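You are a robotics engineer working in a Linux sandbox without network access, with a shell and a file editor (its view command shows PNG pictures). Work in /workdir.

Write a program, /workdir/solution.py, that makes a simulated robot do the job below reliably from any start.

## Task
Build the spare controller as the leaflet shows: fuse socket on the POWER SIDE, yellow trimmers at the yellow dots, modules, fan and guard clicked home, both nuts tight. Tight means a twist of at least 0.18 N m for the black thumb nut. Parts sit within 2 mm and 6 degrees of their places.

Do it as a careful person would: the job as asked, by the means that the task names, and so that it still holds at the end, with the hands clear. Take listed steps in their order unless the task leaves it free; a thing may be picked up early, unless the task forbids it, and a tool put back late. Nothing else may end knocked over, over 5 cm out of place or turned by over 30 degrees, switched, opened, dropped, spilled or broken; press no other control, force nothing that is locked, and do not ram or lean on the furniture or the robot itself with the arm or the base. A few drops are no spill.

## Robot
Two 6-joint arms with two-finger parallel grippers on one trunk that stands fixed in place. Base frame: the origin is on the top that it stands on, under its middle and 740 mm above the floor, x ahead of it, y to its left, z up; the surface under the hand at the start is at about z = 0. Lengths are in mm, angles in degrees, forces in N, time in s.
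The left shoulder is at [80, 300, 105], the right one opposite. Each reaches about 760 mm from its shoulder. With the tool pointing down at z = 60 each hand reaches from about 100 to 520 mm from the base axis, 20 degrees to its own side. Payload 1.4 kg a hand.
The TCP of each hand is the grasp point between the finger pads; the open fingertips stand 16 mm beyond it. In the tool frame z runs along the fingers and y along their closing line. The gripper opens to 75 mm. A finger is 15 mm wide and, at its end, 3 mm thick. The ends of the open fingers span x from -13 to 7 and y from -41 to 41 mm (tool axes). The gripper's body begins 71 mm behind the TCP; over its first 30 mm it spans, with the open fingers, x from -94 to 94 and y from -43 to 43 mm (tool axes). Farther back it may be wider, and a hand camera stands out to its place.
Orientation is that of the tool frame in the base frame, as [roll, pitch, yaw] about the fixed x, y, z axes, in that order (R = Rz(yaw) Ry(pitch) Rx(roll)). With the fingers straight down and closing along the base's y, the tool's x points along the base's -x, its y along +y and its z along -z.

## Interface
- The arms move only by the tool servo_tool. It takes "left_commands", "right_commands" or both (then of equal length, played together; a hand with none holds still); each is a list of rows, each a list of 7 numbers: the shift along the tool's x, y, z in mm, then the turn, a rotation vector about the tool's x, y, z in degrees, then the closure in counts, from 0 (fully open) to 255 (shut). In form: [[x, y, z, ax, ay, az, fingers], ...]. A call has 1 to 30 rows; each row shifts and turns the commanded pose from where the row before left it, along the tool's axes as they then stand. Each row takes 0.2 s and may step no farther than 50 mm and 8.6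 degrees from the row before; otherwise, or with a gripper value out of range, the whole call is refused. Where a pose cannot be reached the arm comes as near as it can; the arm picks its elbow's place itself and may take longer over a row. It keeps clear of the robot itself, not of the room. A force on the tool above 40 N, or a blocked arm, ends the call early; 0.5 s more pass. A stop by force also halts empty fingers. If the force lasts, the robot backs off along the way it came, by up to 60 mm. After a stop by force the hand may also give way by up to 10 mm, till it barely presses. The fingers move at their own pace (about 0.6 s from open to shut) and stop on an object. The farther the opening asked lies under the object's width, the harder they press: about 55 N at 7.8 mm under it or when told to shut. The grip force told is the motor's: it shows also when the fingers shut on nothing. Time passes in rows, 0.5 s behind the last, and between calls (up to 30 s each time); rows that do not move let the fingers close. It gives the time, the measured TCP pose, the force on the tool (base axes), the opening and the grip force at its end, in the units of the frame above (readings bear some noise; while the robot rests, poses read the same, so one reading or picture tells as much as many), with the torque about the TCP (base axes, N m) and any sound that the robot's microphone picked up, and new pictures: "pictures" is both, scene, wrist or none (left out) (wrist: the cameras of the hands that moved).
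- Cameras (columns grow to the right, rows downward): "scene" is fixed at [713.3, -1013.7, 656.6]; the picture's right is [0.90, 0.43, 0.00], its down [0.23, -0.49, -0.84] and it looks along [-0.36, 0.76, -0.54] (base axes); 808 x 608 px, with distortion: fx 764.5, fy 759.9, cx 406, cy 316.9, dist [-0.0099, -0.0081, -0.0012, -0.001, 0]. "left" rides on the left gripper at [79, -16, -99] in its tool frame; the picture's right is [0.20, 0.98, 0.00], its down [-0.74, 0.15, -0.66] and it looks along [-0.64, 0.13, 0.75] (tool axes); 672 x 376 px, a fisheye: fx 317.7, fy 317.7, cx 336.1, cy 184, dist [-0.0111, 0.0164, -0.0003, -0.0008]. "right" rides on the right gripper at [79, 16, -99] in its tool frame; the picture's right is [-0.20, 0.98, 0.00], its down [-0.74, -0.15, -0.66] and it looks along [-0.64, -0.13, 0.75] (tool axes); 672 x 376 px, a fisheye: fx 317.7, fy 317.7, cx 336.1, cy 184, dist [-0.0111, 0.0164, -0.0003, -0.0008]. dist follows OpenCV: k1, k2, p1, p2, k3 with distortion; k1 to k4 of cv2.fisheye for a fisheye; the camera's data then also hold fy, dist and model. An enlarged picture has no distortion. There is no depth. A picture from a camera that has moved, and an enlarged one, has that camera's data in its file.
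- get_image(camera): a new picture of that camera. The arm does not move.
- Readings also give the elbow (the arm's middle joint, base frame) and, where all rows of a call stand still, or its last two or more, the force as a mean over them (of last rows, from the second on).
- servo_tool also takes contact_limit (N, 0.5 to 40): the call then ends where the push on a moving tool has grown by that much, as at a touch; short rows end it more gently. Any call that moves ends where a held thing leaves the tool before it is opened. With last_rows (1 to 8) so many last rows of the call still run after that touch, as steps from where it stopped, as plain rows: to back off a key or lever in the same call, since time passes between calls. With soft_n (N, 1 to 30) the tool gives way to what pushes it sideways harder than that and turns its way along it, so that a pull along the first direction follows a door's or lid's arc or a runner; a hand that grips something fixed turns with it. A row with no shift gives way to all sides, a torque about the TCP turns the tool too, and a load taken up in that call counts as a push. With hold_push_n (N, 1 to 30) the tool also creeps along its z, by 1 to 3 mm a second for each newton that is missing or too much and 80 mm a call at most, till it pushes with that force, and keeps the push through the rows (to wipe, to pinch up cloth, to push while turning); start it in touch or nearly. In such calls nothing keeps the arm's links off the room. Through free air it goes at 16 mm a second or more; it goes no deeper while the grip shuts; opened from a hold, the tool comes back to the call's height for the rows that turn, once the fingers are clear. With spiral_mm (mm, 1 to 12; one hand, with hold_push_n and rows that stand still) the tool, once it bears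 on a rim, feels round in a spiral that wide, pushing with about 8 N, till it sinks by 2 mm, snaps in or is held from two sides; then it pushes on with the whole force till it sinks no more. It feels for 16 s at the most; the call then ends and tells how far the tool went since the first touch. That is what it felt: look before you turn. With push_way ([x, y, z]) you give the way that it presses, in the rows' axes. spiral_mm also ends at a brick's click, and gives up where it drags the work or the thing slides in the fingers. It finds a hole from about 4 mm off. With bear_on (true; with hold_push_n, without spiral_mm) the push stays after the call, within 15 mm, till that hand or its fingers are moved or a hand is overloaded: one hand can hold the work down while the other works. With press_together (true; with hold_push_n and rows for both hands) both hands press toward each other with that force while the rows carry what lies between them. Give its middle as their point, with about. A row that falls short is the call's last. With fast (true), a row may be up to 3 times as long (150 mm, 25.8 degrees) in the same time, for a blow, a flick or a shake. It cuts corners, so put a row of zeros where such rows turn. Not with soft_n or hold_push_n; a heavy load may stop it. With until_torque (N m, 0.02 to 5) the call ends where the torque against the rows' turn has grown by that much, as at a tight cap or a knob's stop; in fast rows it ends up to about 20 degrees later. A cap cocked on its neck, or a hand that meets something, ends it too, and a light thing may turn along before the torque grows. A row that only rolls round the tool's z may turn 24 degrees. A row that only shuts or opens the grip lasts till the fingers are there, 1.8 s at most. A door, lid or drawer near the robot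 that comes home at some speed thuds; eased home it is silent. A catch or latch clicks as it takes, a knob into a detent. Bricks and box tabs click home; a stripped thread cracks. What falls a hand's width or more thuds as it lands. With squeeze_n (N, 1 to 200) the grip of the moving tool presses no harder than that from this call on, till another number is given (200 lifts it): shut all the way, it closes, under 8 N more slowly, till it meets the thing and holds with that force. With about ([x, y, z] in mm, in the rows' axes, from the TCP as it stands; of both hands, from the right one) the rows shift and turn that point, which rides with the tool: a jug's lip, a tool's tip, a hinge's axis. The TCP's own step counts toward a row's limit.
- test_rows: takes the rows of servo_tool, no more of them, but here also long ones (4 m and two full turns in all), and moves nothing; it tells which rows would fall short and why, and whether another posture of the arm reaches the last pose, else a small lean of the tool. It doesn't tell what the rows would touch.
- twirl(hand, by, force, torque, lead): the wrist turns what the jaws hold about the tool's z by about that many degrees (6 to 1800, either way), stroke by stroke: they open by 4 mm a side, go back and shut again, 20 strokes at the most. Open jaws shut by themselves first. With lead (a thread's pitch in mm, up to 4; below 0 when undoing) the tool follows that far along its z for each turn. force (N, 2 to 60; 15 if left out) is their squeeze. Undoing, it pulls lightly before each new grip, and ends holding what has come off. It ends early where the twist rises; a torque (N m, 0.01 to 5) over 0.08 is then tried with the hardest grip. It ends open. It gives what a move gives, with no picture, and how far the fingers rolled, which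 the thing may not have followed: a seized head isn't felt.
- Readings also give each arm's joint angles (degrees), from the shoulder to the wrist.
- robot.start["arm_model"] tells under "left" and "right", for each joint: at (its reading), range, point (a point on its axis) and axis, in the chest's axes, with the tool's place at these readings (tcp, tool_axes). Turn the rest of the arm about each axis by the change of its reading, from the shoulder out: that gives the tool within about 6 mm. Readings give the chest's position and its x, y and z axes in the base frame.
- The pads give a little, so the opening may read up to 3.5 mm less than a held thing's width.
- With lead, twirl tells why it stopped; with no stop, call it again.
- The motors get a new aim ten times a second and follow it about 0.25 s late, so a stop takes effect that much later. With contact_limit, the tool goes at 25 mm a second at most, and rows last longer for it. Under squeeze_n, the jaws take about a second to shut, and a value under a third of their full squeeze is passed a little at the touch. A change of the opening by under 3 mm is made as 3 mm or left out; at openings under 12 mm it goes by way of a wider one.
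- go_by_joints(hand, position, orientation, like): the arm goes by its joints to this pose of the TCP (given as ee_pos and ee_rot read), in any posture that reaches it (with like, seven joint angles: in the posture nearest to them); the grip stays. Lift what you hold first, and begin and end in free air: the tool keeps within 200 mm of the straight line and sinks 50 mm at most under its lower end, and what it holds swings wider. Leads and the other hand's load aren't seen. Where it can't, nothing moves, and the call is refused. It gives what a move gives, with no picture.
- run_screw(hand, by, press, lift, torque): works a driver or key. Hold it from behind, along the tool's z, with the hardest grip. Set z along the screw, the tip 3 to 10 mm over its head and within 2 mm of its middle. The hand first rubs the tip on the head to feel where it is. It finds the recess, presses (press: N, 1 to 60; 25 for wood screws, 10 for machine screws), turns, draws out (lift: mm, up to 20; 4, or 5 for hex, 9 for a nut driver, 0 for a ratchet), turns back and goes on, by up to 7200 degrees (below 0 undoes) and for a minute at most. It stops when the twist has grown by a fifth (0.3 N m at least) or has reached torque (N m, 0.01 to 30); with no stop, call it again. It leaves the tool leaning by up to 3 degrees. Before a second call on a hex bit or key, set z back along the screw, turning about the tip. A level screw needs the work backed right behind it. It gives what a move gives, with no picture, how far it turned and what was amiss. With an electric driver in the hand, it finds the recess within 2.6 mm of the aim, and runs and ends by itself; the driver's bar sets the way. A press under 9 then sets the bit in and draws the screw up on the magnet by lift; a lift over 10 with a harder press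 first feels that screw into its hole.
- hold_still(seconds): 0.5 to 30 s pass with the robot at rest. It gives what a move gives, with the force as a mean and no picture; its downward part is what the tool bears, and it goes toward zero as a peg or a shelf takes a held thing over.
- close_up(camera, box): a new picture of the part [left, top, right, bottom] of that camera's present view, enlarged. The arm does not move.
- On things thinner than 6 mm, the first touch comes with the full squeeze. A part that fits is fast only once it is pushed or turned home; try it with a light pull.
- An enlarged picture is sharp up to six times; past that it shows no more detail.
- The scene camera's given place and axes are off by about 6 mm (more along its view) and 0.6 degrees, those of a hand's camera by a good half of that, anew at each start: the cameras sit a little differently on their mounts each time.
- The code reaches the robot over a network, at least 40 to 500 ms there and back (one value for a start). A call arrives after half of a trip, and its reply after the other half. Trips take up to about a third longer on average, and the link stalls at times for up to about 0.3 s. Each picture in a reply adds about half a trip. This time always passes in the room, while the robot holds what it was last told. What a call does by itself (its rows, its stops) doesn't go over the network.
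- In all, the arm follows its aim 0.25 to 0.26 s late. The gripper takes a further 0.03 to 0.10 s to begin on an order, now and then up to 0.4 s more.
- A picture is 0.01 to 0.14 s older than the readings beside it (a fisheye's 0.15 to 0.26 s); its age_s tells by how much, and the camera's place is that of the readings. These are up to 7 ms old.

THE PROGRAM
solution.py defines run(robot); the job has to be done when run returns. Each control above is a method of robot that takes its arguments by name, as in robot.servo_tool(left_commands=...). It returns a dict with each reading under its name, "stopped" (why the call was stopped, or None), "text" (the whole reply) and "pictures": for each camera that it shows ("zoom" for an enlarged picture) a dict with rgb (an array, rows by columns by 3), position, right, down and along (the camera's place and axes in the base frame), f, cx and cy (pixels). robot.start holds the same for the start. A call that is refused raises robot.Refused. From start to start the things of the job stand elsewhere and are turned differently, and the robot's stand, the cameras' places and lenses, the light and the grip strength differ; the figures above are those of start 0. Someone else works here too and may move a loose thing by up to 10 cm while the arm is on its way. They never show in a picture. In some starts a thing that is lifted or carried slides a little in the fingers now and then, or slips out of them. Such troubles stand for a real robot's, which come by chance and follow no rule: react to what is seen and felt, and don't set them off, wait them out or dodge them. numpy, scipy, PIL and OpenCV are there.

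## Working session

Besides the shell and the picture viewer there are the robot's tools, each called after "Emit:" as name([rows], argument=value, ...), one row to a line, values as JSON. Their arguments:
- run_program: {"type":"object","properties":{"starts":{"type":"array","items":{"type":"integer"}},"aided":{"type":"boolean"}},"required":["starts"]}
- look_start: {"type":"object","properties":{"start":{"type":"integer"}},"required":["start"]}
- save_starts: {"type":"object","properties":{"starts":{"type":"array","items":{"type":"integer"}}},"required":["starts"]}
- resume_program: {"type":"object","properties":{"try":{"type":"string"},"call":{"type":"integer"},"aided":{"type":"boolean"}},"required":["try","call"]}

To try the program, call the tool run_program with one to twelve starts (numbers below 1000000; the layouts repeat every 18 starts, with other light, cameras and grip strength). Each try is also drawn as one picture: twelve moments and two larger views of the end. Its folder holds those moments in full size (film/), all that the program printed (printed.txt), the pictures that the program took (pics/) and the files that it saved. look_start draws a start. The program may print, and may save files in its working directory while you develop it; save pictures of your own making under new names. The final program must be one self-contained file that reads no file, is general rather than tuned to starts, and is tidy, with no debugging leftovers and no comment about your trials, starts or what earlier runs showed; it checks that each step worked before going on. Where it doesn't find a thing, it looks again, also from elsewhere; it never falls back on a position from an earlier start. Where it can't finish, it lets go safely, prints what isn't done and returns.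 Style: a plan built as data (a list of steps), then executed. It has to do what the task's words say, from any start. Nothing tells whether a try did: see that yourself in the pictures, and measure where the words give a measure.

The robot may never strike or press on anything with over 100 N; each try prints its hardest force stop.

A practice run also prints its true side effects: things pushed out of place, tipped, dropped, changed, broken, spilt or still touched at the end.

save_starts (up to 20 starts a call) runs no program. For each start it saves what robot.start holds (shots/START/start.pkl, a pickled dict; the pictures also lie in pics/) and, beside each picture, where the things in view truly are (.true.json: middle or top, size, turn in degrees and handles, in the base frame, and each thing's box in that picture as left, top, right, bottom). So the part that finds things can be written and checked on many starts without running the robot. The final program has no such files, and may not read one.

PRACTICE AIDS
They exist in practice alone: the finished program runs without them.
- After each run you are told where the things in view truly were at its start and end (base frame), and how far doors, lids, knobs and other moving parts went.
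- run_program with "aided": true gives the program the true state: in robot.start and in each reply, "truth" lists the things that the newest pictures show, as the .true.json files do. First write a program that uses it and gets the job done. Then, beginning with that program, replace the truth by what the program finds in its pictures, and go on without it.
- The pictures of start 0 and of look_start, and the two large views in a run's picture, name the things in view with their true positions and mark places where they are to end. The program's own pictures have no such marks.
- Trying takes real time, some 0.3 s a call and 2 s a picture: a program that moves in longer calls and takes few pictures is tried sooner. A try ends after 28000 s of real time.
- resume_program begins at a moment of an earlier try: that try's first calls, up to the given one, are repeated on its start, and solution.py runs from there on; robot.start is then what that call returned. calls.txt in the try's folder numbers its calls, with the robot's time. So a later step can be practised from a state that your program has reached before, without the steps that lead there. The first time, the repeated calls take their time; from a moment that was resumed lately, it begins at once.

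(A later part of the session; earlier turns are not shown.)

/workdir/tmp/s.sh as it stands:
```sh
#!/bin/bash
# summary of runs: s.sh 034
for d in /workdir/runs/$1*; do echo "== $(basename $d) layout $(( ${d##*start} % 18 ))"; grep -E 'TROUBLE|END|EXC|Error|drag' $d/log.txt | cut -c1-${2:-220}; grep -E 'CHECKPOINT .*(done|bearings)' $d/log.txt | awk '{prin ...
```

Emit:
run_program(starts=[33,34,35,39,46,41,45,44])

```text
start 33: the program ran to its end; ended at 2172 s after 1141 calls; force stops 0; side effects: none; picture: runs/043_start33/film.png
truly, at the start (base frame, mm): circuit board middle [166.0, -94.0, 20.0], turned -20.0 degrees; blue hood middle [377.0, 158.0, 23.0], turned -160.0 degrees; motor driver middle [438.0, -413.0, 8.0], turned 84.0 degrees; motor driver middle [455.0, -605.0, 8.0], turned 144.0 degrees; motor driver middle [511.0, -538.0, 8.0], turned 147.0 degrees; motor driver middle [348.0, -378.0, 8.0], turned 84.0 degrees; motor driver middle [593.0, -585.0, 8.0], turned 130.0 degrees; red fuse middle [374.0, -543.0, 4.0], turned -4.0 degrees; terminal block middle [381.0, -286.0, 11.0], turned 170.0 degrees; radio module middle [670.0, -512.0, 8.0], turned -37.0 degrees; black fan middle [559.0, -292.0, 10.0], turned -97.0 degrees; white fan guard middle [660.0, -401.0, 5.0], turned -22.0 degrees; black thumb nut middle [470.0, -123.0, 8.0], turned 57.0 degrees; black thumb nut middle [486.0, -187.0, 8.0], turned 75.0 degrees; leaflet middle [644.0, -62.0, 133.0], turned -47.0 degrees
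truly, at the end (base frame, mm): circuit board middle [385.0, -250.0, 20.0], turned -45.0 degrees; blue hood middle [386.0, -250.0, 38.0], turned -45.0 degrees; black fan middle [386.0, -250.0, 61.0], turned -135.0 degrees; white fan guard middle [386.0, -250.0, 69.0], turned 135.0 degrees; black thumb nut middle [337.0, -203.0, 58.0], turned 176.0 degrees; black thumb nut middle [433.0, -299.0, 58.0], turned -124.0 degrees
driver 5: the fingers missed the driver
driver 5: the fingers missed the driver
driver 5: the fingers missed the driver
radio: the fingers missed the radio
The controller is built.

start 34: the program ran to its end; ended at 2865 s after 1265 calls; force stops 0; side effects: none; picture: runs/043_start34/film.png
truly, at the start (base frame, mm): circuit board middle [124.0, -101.0, 15.0], turned 154.0 degrees; blue hood middle [264.0, 109.0, 23.0], turned -53.0 degrees; motor driver middle [702.0, -310.0, 8.0], turned 20.0 degrees; motor driver middle [449.0, -88.0, 8.0], turned -73.0 degrees; motor driver middle [398.0, -245.0, 14.0], turned 114.0 degrees; motor driver middle [496.0, -485.0, 8.0], turned -99.0 degrees; motor driver middle [378.0, -359.0, 8.0], turned 102.0 degrees; red fuse middle [529.0, -194.0, 4.0], turned 109.0 degrees; terminal block middle [587.0, -174.0, 7.0], turned 27.0 degrees; radio module middle [430.0, -426.0, 8.0], turned -116.0 degrees; black fan middle [651.0, -252.0, 10.0], turned 22.0 degrees; white fan guard middle [759.0, -276.0, 5.0], turned -57.0 degrees; black thumb nut middle [375.0, -14.0, 8.0], turned 27.0 degrees; black thumb nut middle [504.0, -142.0, 8.0], turned 101.0 degrees; leaflet middle [606.0, 34.0, 133.0], turned -47.0 degrees; l-shaped letter middle [718.0, -562.0, 9.0], turned 125.0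 degrees
truly, at the end (base frame, mm): circuit board middle [385.0, -180.0, 20.0], turned -45.0 degrees; blue hood middle [386.0, -180.0, 38.0], turned -45.0 degrees; motor driver middle [422.0, -179.0, 24.0], turned -45.0 degrees; motor driver middle [367.0, -124.0, 24.0], turned -45.0 degrees; red fuse middle [329.0, -170.0, 24.0], turned 135.0 degrees; terminal block middle [360.0, -204.0, 23.0], turned 135.0 degrees; black fan middle [386.0, -180.0, 61.0], turned -45.0 degrees; white fan guard middle [386.0, -180.0, 69.0], turned -135.0 degrees; black thumb nut middle [337.0, -132.0, 58.0], turned -134.0 degrees; black thumb nut middle [433.0, -228.0, 58.0], turned -118.0 degrees; leaflet middle [-192.0, 558.0, 133.0], turned -45.0 degrees; blue motor plate middle [-211.0, 298.0, 6.0], turned -49.0 degrees
guard: the guard cannot be brought into a fit hold
guard: the guard has slipped
The controller is built.

start 35: the program ran to its end; ended at 2340 s after 1111 calls; force stops 0; side effects: none; picture: runs/043_start35/film.png
truly, at the start (base frame, mm): circuit board middle [168.0, -2.0, 20.0], turned -146.0 degrees; blue hood middle [301.0, 100.0, 23.0], turned -46.0 degrees; motor driver middle [529.0, -195.0, 8.0], turned -3.0 degrees; motor driver middle [663.0, -490.0, 8.0], turned -113.0 degrees; motor driver middle [611.0, -163.0, 8.0], turned 2.0 degrees; motor driver middle [462.0, -58.0, 8.0], turned -29.0 degrees; motor driver middle [387.0, -169.0, 12.0], turned -47.0 degrees; red fuse middle [360.0, -433.0, 4.0], turned -163.0 degrees; terminal block middle [524.0, -456.0, 7.0], turned -110.0 degrees; radio module middle [467.0, -442.0, 8.0], turned 129.0 degrees; black fan middle [614.0, -252.0, 10.0], turned -158.0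 degrees; white fan guard middle [707.0, -401.0, 5.0], turned 132.0 degrees; black thumb nut middle [499.0, -150.0, 8.0], turned 140.0 degrees; black thumb nut middle [566.0, -118.0, 8.0], turned 113.0 degrees; leaflet middle [611.0, 45.0, 133.0], turned -45.0 degrees; l-shaped letter middle [718.0, -562.0, 9.0], turned 125.0 degrees
truly, at the end (base frame, mm): circuit board middle [385.0, -180.0, 20.0], turned -45.0 degrees; blue hood middle [386.0, -179.0, 38.0], turned -45.0 degrees; motor driver middle [386.0, -142.0, 24.0], turned -45.0 degrees; motor driver middle [423.0, -179.0, 24.0], turned -45.0 degrees; motor driver middle [368.0, -124.0, 24.0], turned -45.0 degrees; motor driver middle [404.0, -161.0, 24.0], turned -45.0 degrees; black fan middle [386.0, -179.0, 61.0], turned 135.0 degrees; white fan guard middle [386.0, -179.0, 69.0], turned 45.0 degrees; black thumb nut middle [433.0, -228.0, 58.0], turned -74.0 degrees; black thumb nut middle [337.0, -132.0, 58.0], turned 90.0 degrees; leaflet middle [-192.0, 558.0, 133.0], turned -45.0 degrees; stepper motor middle [-123.0, 228.0, 36.0], turned 55.0 degrees
The controller is built.

start 39: the program ran to its end; ended at 2446 s after 1264 calls; force stops 0; side effects: none; picture: runs/043_start39/film.png
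truly, at the start (base frame, mm): circuit board middle [105.0, 568.0, 10.0], turned -6.0 degrees; blue hood middle [404.0, 720.0, 23.0], turned -71.0 degrees; motor driver middle [164.0, 317.0, 8.0], turned 135.0 degrees; motor driver middle [445.0, 112.0, 8.0], turned -136.0 degrees; motor driver middle [479.0, 258.0, 8.0], turned -130.0 degrees; motor driver middle [137.0, 254.0, 8.0], turned 169.0 degrees; motor driver middle [165.0, 52.0, 8.0], turned -112.0 degrees; red fuse middle [134.0, 428.0, 4.0], turned 90.0 degrees; terminal block middle [309.0, 381.0, 16.0], turned 76.0 degrees; radio module middle [182.0, 239.0, 8.0], turned -28.0 degrees; black fan middle [432.0, 337.0, 10.0], turned 70.0 degrees; white fan guard middle [389.0, 193.0, 5.0], turned 84.0 degrees; black thumb nut middle [433.0, 526.0, 8.0], turned -2.0 degrees; black thumb nut middle [429.0, 469.0, 8.0], turned 171.0 degrees; routed sign board middle [295.0, -400.0, 9.0], turned -90.0 degrees; o-shaped letter middle [430.0, -135.0, 9.0], turned -70.0 degrees
truly, at the end (base frame, mm): circuit board middle [295.0, 449.0, 20.0], turned -90.0 degrees; blue hood middle [294.0, 449.0, 38.0], turned 90.0 degrees; motor driver middle [322.0, 423.0, 24.0], turned -90.0 degrees; motor driver middle [322.0, 475.0, 24.0], turned -90.0 degrees; motor driver middle [322.0, 449.0, 24.0], turned -90.0 degrees; terminal block middle [260.0, 449.0, 23.0], turned -90.0 degrees; black fan middle [294.0, 449.0, 61.0], turned 90.0 degrees; white fan guard middle [294.0, 449.0, 69.0], turned -180.0 degrees; black thumb nut middle [295.0, 518.0, 58.0], turned 177.0 degrees; black thumb nut middle [295.0, 382.0, 58.0], turned -57.0 degrees
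driver 1: the driver is not where it was
driver 1: the left arm was stopped: out of reach
driver 5: the driver has slipped
fuse: the left arm was stopped: out of reach
fuse: the left arm was stopped: out of reach
fuse: the fuse has slipped
nut 1: the nut is not where it was
The controller is built.

start 46: the program ran to its end; ended at 1911 s after 985 calls; force stops 0; side effects: none; picture: runs/043_start46/film.png
truly, at the start (base frame, mm): circuit board middle [306.0, 707.0, 15.0], turned 91.0 degrees; blue hood middle [472.0, 662.0, 23.0], turned -127.0 degrees; motor driver middle [218.0, 181.0, 8.0], turned -75.0 degrees; motor driver middle [559.0, 39.0, 8.0], turned 113.0 degrees; motor driver middle [277.0, 300.0, 12.0], turned 39.0 degrees; motor driver middle [401.0, 134.0, 8.0], turned 149.0 degrees; motor driver middle [195.0, 7.0, 8.0], turned 140.0 degrees; red fuse middle [230.0, 242.0, 4.0], turned -11.0 degrees; terminal block middle [406.0, 281.0, 7.0], turned 169.0 degrees; radio module middle [168.0, 101.0, 8.0], turned 58.0 degrees; black fan middle [436.0, 207.0, 10.0], turned 172.0 degrees; white fan guard middle [393.0, 34.0, 5.0], turned 98.0 degrees; black thumb nut middle [416.0, 496.0, 8.0], turned -156.0 degrees; black thumb nut middle [464.0, 320.0, 8.0], turned 21.0 degrees; o-shaped letter middle [430.0, -235.0, 9.0], turned -70.0 degrees; e-shaped letter middle [345.0, -235.0, 9.0], turned -115.0 degrees
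truly, at the end (base frame, mm): circuit board middle [295.0, 349.0, 20.0], turned -90.0 degrees; blue hood middle [295.0, 351.0, 38.0], turned -90.0 degrees; motor driver middle [322.0, 323.0, 24.0], turned -90.0 degrees; motor driver middle [322.0, 401.0, 24.0], turned -90.0 degrees; motor driver middle [322.0, 375.0, 24.0], turned -90.0 degrees; motor driver middle [322.0, 349.0, 24.0], turned -89.0 degrees; red fuse middle [263.0, 395.0, 23.0], turned 90.0 degrees; terminal block middle [260.0, 349.0, 23.0], turned 90.0 degrees; black fan middle [295.0, 351.0, 61.0], turned 180.0 degrees; white fan guard middle [295.0, 351.0, 69.0], turned 180.0 degrees; black thumb nut middle [295.0, 418.0, 58.0], turned 46.0 degrees; black thumb nut middle [295.0, 282.0, 58.0], turned 104.0 degrees
driver 2: the fingers missed the driver
The controller is built.

start 41: the program ran to its end; ended at 2468 s after 1196 calls; force stops 0; side effects: none; picture: runs/043_start41/film.png
truly, at the start (base frame, mm): circuit board middle [264.0, 391.0, 16.0], turned 106.0 degrees; blue hood middle [475.0, 376.0, 23.0], turned 6.0 degrees; motor driver middle [126.0, -244.0, 8.0], turned -168.0 degrees; motor driver middle [192.0, 124.0, 8.0], turned -67.0 degrees; motor driver middle [574.0, -273.0, 8.0], turned -57.0 degrees; motor driver middle [145.0, -20.0, 8.0], turned -90.0 degrees; motor driver middle [570.0, -200.0, 8.0], turned -74.0 degrees; red fuse middle [204.0, -108.0, 4.0], turned 108.0 degrees; terminal block middle [309.0, -318.0, 7.0], turned -177.0 degrees; radio module middle [153.0, -183.0, 8.0], turned -106.0 degrees; black fan middle [453.0, -76.0, 10.0], turned -30.0 degrees; white fan guard middle [402.0, -179.0, 5.0], turned 89.0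 degrees; black thumb nut middle [395.0, 165.0, 8.0], turned 166.0 degrees; black thumb nut middle [392.0, 74.0, 8.0], turned -78.0 degrees; t-shaped letter middle [345.0, -455.0, 9.0], turned 175.0 degrees; l-shaped letter middle [260.0, -455.0, 9.0], turned 80.0 degrees
truly, at the end (base frame, mm): circuit board middle [295.0, 51.0, 20.0], turned -90.0 degrees; blue hood middle [295.0, 49.0, 38.0], turned -90.0 degrees; terminal block middle [260.0, 51.0, 23.0], turned 90.0 degrees; black fan middle [295.0, 49.0, 61.0], turned 0.0 degrees; white fan guard middle [295.0, 49.0, 69.0], turned 90.0 degrees; black thumb nut middle [295.0, -18.0, 58.0], turned -93.0 degrees; black thumb nut middle [295.0, 118.0, 58.0], turned -155.0 degrees
driver 2: the fingers missed the driver
radio: the radio has slipped
The controller is built.

start 45: the program ran to its end; ended at 2344 s after 1096 calls; force stops 0; side effects: none; picture: runs/043_start45/film.png
truly, at the start (base frame, mm): circuit board middle [159.0, -36.0, 18.0], turned 39.0 degrees; blue hood middle [330.0, 50.0, 23.0], turned -34.0 degrees; motor driver middle [432.0, -187.0, 12.0], turned -52.0 degrees; motor driver middle [380.0, -466.0, 8.0], turned -111.0 degrees; motor driver middle [512.0, -147.0, 8.0], turned 26.0 degrees; motor driver middle [713.0, -262.0, 8.0], turned 55.0 degrees; motor driver middle [275.0, -187.0, 8.0], turned 172.0 degrees; red fuse middle [338.0, -276.0, 4.0], turned 113.0 degrees; terminal block middle [639.0, -260.0, 7.0], turned 146.0 degrees; radio module middle [570.0, -276.0, 8.0], turned -124.0 degrees; black fan middle [592.0, -168.0, 10.0], turned 176.0 degrees; white fan guard middle [660.0, -321.0, 5.0], turned -57.0 degrees; black thumb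 nut middle [447.0, -113.0, 8.0], turned -134.0 degrees; black thumb nut middle [524.0, -69.0, 8.0], turned 89.0 degrees; leaflet middle [611.0, 45.0, 133.0], turned -45.0 degrees; l-shaped letter middle [718.0, -562.0, 9.0], turned 125.0 degrees
truly, at the end (base frame, mm): circuit board middle [385.0, -179.0, 20.0], turned -45.0 degrees; blue hood middle [384.0, -180.0, 38.0], turned 135.0 degrees; motor driver middle [404.0, -160.0, 24.0], turned -45.0 degrees; motor driver middle [386.0, -142.0, 24.0], turned -45.0 degrees; motor driver middle [441.0, -197.0, 24.0], turned -45.0 degrees; terminal block middle [361.0, -204.0, 23.0], turned 135.0 degrees; radio module middle [395.0, -234.0, 22.0], turned -45.0 degrees; black fan middle [384.0, -180.0, 61.0], turned 135.0 degrees; white fan guard middle [384.0, -180.0, 69.0], turned -135.0 degrees; black thumb nut middle [337.0, -132.0, 58.0], turned 136.0 degrees; black thumb nut middle [433.0, -228.0, 58.0], turned 87.0 degrees; blue motor plate middle [-211.0, 298.0, 6.0], turned -49.0 degrees; stepper motor middle [-123.0, 228.0, 36.0], turned 55.0 degrees
driver 5: the driver has slipped
radio: the radio has slipped
guard: the guard has slipped
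The controller is built.

start 44: the program ran to its end; ended at 2015 s after 1063 calls; force stops 0; side effects: none; picture: runs/043_start44/film.png
truly, at the start (base frame, mm): circuit board middle [176.0, -143.0, 10.0], turned 172.0 degrees; blue hood middle [323.0, 38.0, 23.0], turned -42.0 degrees; motor driver middle [665.0, -216.0, 8.0], turned -120.0 degrees; motor driver middle [502.0, -249.0, 8.0], turned 70.0 degrees; motor driver middle [495.0, -444.0, 8.0], turned -164.0 degrees; motor driver middle [386.0, -138.0, 12.0], turned -54.0 degrees; motor driver middle [448.0, -104.0, 8.0], turned 122.0 degrees; red fuse middle [382.0, -368.0, 4.0], turned 6.0 degrees; terminal block middle [715.0, -301.0, 7.0], turned -134.0 degrees; radio module middle [742.0, -390.0, 8.0], turned 60.0 degrees; black fan middle [580.0, -218.0, 10.0], turned 136.0 degrees; white fan guard middle [739.0, -186.0, 5.0], turned -134.0 degrees; black thumb nut middle [407.0, -52.0, 8.0], turned 1.0 degrees; black thumb nut middle [495.0, -73.0, 8.0], turned 8.0 degrees; leaflet middle [577.0, 59.0, 133.0], turned -46.0 degrees; l-shaped letter middle [718.0, -562.0, 9.0], turned 125.0 degrees
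truly, at the end (base frame, mm): circuit board middle [385.0, -179.0, 20.0], turned -45.0 degrees; blue hood middle [384.0, -181.0, 38.0], turned 135.0 degrees; motor driver middle [423.0, -179.0, 24.0], turned -45.0 degrees; motor driver middle [404.0, -160.0, 24.0], turned -45.0 degrees; motor driver middle [386.0, -142.0, 24.0], turned -45.0 degrees; motor driver middle [368.0, -124.0, 24.0], turned -45.0 degrees; terminal block middle [360.0, -204.0, 23.0], turned 135.0 degrees; radio module middle [395.0, -235.0, 23.0], turned -45.0 degrees; black fan middle [384.0, -181.0, 61.0], turned 45.0 degrees; white fan guard middle [384.0, -181.0, 69.0], turned 135.0 degrees; black thumb nut middle [337.0, -132.0, 58.0], turned -4.0 degrees; black thumb nut middle [433.0, -228.0, 58.0], turned -47.0 degrees; leaflet middle [-192.0, 558.0, 133.0], turned -45.0 degrees; blue motor plate middle [-211.0, 298.0, 6.0], turned -49.0 degrees; stepper motor middle [-123.0, 228.0, 36.0], turned 55.0 degrees
The controller is built.
```

```bash
cd /workdir; bash tmp/s.sh 043 200; ls runs/043_start33; cat runs/043_start33/printed.txt | tail -30
```

```text
== 043_start33 layout 15
343 TROUBLE driver 5  the fingers missed the driver @ persist>fit>fetch>take>pick
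364 TROUBLE driver 5  the fingers missed the driver @ persist>fit>fetch>take>pick
385 TROUBLE driver 5  the fingers missed the driver @ persist>fit>fetch>take>pick
446 drag radio right  [ -37.9    0.     0.    42.8  684.7 -517.7    8. ]
453 dragged  [-31.3  -0.4  -2.1  -0.6  -1.9   0.2 -37.9   0.    0.    3.5  -1.3   1.2]
479 drag radio right  [-103.6   66.2    0.    11.   524.  -538.2   14.9]
520 TROUBLE radio  the fingers missed the radio @ persist>fit>fetch>take>pick
1141 END  maxrss 645 MB wall 2451 cpu 529
32:bearings 81:board 151:driver1 221:driver2 274:driver3 326:driver4 443:driver5 578:radio 627:terminalblock 703:fuse 764:hood 827:fan 890:guard 1013:nut1 1135:nut2 
== 043_start34 layout 16
722 drag guard right  [-115.8   11.7    0.    55.9  793.6 -311.4    4.9]
729 dragged  [-113.5   12.4  -11.6   -0.    -0.5    0.3 -115.8   11.7    0.     2.9   -1.2   -1.1]
739 drag guard right  [-122.    -1.9    0.    57.8  777.7 -310.9    4.8]
746 dragged  [-121.1   -2.4   -9.9    0.    -0.3    0.  -122.    -1.9    0.     2.7    0.1    0.1]
756 drag guard right  [ -95.5   47.5    0.    53.4  759.9 -309.2    4.9]
763 dragged  [-93.5  45.5 -11.2   0.   -0.4  -0.1 -95.5  47.5   0.    2.8  -0.6  -0.7]
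773 drag guard right  [ -84.6  -12.6    0.    55.   744.9 -300.8    4.9]
780 dragged  [-82.  -12.  -10.8  -0.4  -0.7   0.1 -84.6 -12.6   0.    3.   -0.9  -0.2]
790 drag guard right  [ -65.9    3.2    0.    43.7  727.9 -305.4    4.9]
797 dragged  [-62.1   4.  -10.5   0.4  -0.9  -0.2 -65.9   3.2   0.    2.6   0.1  -0.2]
807 drag guard right  [ -71.5    6.5    0.    44.1  731.3 -302.2    4.9]
814 dragged  [-67.8   6.7 -10.   -0.2  -0.8   0.3 -71.5   6.5   0.    3.5  -0.2   0.1]
824 drag guard right  [ -61.4    2.5    0.    37.8  723.9 -304.2    5. ]
831 dragged  [-52.6   3.1  -0.4  -0.   -2.6  -0.1 -61.4   2.5   0.    2.7  -0.4   1.6]
832 TROUBLE guard  the guard cannot be brought into a fit hold @ persist>fit>fetch
851 TROUBLE guard  the guard has slipped @ persist>fit>fetch>take>pick>sense_hold
1265 END  maxrss 606 MB wall 2856 cpu 507
31:bearings 104:board 153:driver1 202:driver2 269:driver3 343:driver4 415:driver5 465:radio 536:terminalblock 613:fuse 654:hood 719:fan 890:guard 1097:nut1 1259:nut2 
== 043_start35 layout 17
697 drag guard right  [ -87.3  -82.7    0.    48.8  721.1 -402.7    4.9]
704 dragged  [-85.3 -81.9 -11.   -0.1  -0.7   0.3 -87.3 -82.7   0.    1.9  -0.5  -0.1]
714 drag guard right  [ -74.3  -86.4    0.    44.3  717.  -406.9    4.9]
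721 dragged  [-71.2 -82.7  -9.8   0.1  -0.4   0.5 -74.3 -86.4   0.    2.7   0.1   0.5]
731 drag guard right  [ -88.6  -73.1    0.    42.1  716.7 -411.8    4.9]
738 dragged  [-80.5 -72.2  -1.   -0.6  -2.5   0.5 -88.6 -73.1   0.    4.4   0.4   1.8]
1111 END  maxrss 589 MB wall 2461 cpu 470
31:bearings 87:board 157:driver1 230:driver2 280:driver3 348:driver4 417:driver5 487:radio 539:terminalblock 591:fuse 632:hood 694:fan 810:guard 936:nut1 1105:nut2 
== 043_start39 layout 3
41 drag terminal block left  [ 14.4  35.    0.    0.  335.3 380.1  10.4]
53 drag terminal block left  [ 14.9  38.4   0.    1.1 333.6 378.9  15.1]
60 dragged  [ 14.1  38.2 -13.5   0.3   0.1  -0.2  14.9  38.4   0.   -1.3  -1.3  -0.5]
140 TROUBLE driver 1  the driver is not where it was @ persist>fit>fetch>take>pick>reach_for>sight
148 TROUBLE driver 1  the left arm was stopped: out of reach @ persist>fit>fetch>take>pick>reach_for>travel>go
296 drag driver right  [  5.5 -97.9   0.   35.3 156.2 249.1   8. ]
304 dragged  [  4.9 -91.   -7.4   1.8   0.1   0.1   5.5 -97.9   0.    0.4   4.4   1.6]
513 TROUBLE driver 5  the driver has slipped @ persist>fit>fetch>take>pick>sense_hold
715 TROUBLE fuse  the left arm was stopped: out of reach @ persist>fit>fetch>take>pick>reach_for>travel>go
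723 TROUBLE fuse  the left arm was stopped: out of reach @ persist>fit>fetch>take>pick>reach_for>travel>go
780 TROUBLE fuse  the fuse has slipped @ persist>fit>fetch>take>pick>sense_hold
1067 TROUBLE nut 1  the nut is not where it was @ persist>fit>screw><genexpr>>stroke>sight
1264 END  maxrss 615 MB wall 2615 cpu 527
32:bearings 114:board 237:driver1 290:driver2 382:driver3 448:driver4 582:driver5 681:radio 711:terminalblock 818:fuse 914:hood 958:fan 984:guard 1137:nut1 1259:nut2 
== 043_start41 layout 5
35 drag board left  [-82.3 -94.3   0.   12.1 259.  393.6  15. ]
42 dragged  [-78.1 -81.7  -1.5   3.4  -1.7  -1.2 -82.3 -94.3   0.    2.5   3.2  13.8]
228 TROUBLE driver 2  the fingers missed the driver @ persist>fit>fetch>take>pick
559 TROUBLE radio  the radio has slipped @ persist>fit>fetch>take>pick>sense_hold
1196 END  maxrss 547 MB wall 2553 cpu 488
32:bearings 121:board 184:driver1 315:driver2 373:driver3 454:driver4 527:driver5 604:radio 678:terminalblock 764:fuse 832:hood 880:fan 923:guard 1073:nut1 1190:nut2 
== 043_start44 layout 8
380 drag radio right  [ -32.1   23.4    0.    47.8  729.  -394.4    8. ]
387 dragged  [-29.6  21.9 -10.9  -0.3  -0.7  -0.3 -32.1  23.4   0.    1.5  -0.6  -0.6]
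397 drag radio right  [ -95.2  -31.2    0.    52.7  734.9 -398.3    8.1]
404 dragged  [-95.7 -31.6 -15.5   0.2   0.3  -0.2 -95.2 -31.2   0.    3.2  -0.4  -0.6]
697 drag guard right  [ -97.9  -33.5    0.    52.2  725.8 -188.8    4.8]
704 dragged  [-96.7 -33.  -11.8   0.1  -0.5  -0.3 -97.9 -33.5   0.    2.8   0.3  -0.1]
714 drag guard right  [ -64.7  -33.8    0.    50.6  713.3 -190.8    4.8]
721 dragged  [-61.3 -32.8  -9.1   0.4  -1.1  -0.2 -64.7 -33.8   0.    3.5   0.1   0.6]
734 drag guard right  [-121.7  -25.7    0.    57.   716.5 -191.3    5. ]
741 dragged  [-118.1  -26.7  -10.5   -0.    -1.1    0.1 -121.7  -25.7    0.     2.8    1.2    0. ]
1063 END  maxrss 500 MB wall 2291 cpu 494
31:bearings 106:board 175:driver1 226:driver2 279:driver3 326:driver4 377:driver5 483:radio 561:terminalblock 607:fuse 644:hood 694:fan 795:guard 912:nut1 1057:nut2 
== 043_start45 layout 9
338 TROUBLE driver 5  the driver has slipped @ persist>fit>fetch>take>pick>sense_hold
439 TROUBLE radio  the radio has slipped @ persist>fit>fetch>take>pick>sense_hold
735 TROUBLE guard  the guard has slipped @ persist>fit>fetch>take>pick>sense_hold
1096 END  maxrss 690 MB wall 2616 cpu 524
31:bearings 82:board 133:driver1 214:driver2 267:driver3 324:driver4 400:driver5 476:radio 547:terminalblock 618:fuse 657:hood 721:fan 791:guard 953:nut1 1090:nut2 
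== 043_start46 layout 10
169 TROUBLE driver 2  the fingers missed the driver @ persist>fit>fetch>take>pick
985 END  maxrss 686 MB wall 2112 cpu 415
32:bearings 87:board 133:driver1 223:driver2 276:driver3 352:driver4 405:driver5 483:radio 534:terminalblock 625:fuse 666:hood 696:fan 724:guard 836:nut1 980:nut2 
c
calls.txt
film
film.png
log.txt
pics
printed.txt
replies.txt
solution.py
v
driver 5: the fingers missed the driver
driver 5: the fingers missed the driver
driver 5: the fingers missed the driver
radio: the fingers missed the radio
The controller is built.
```

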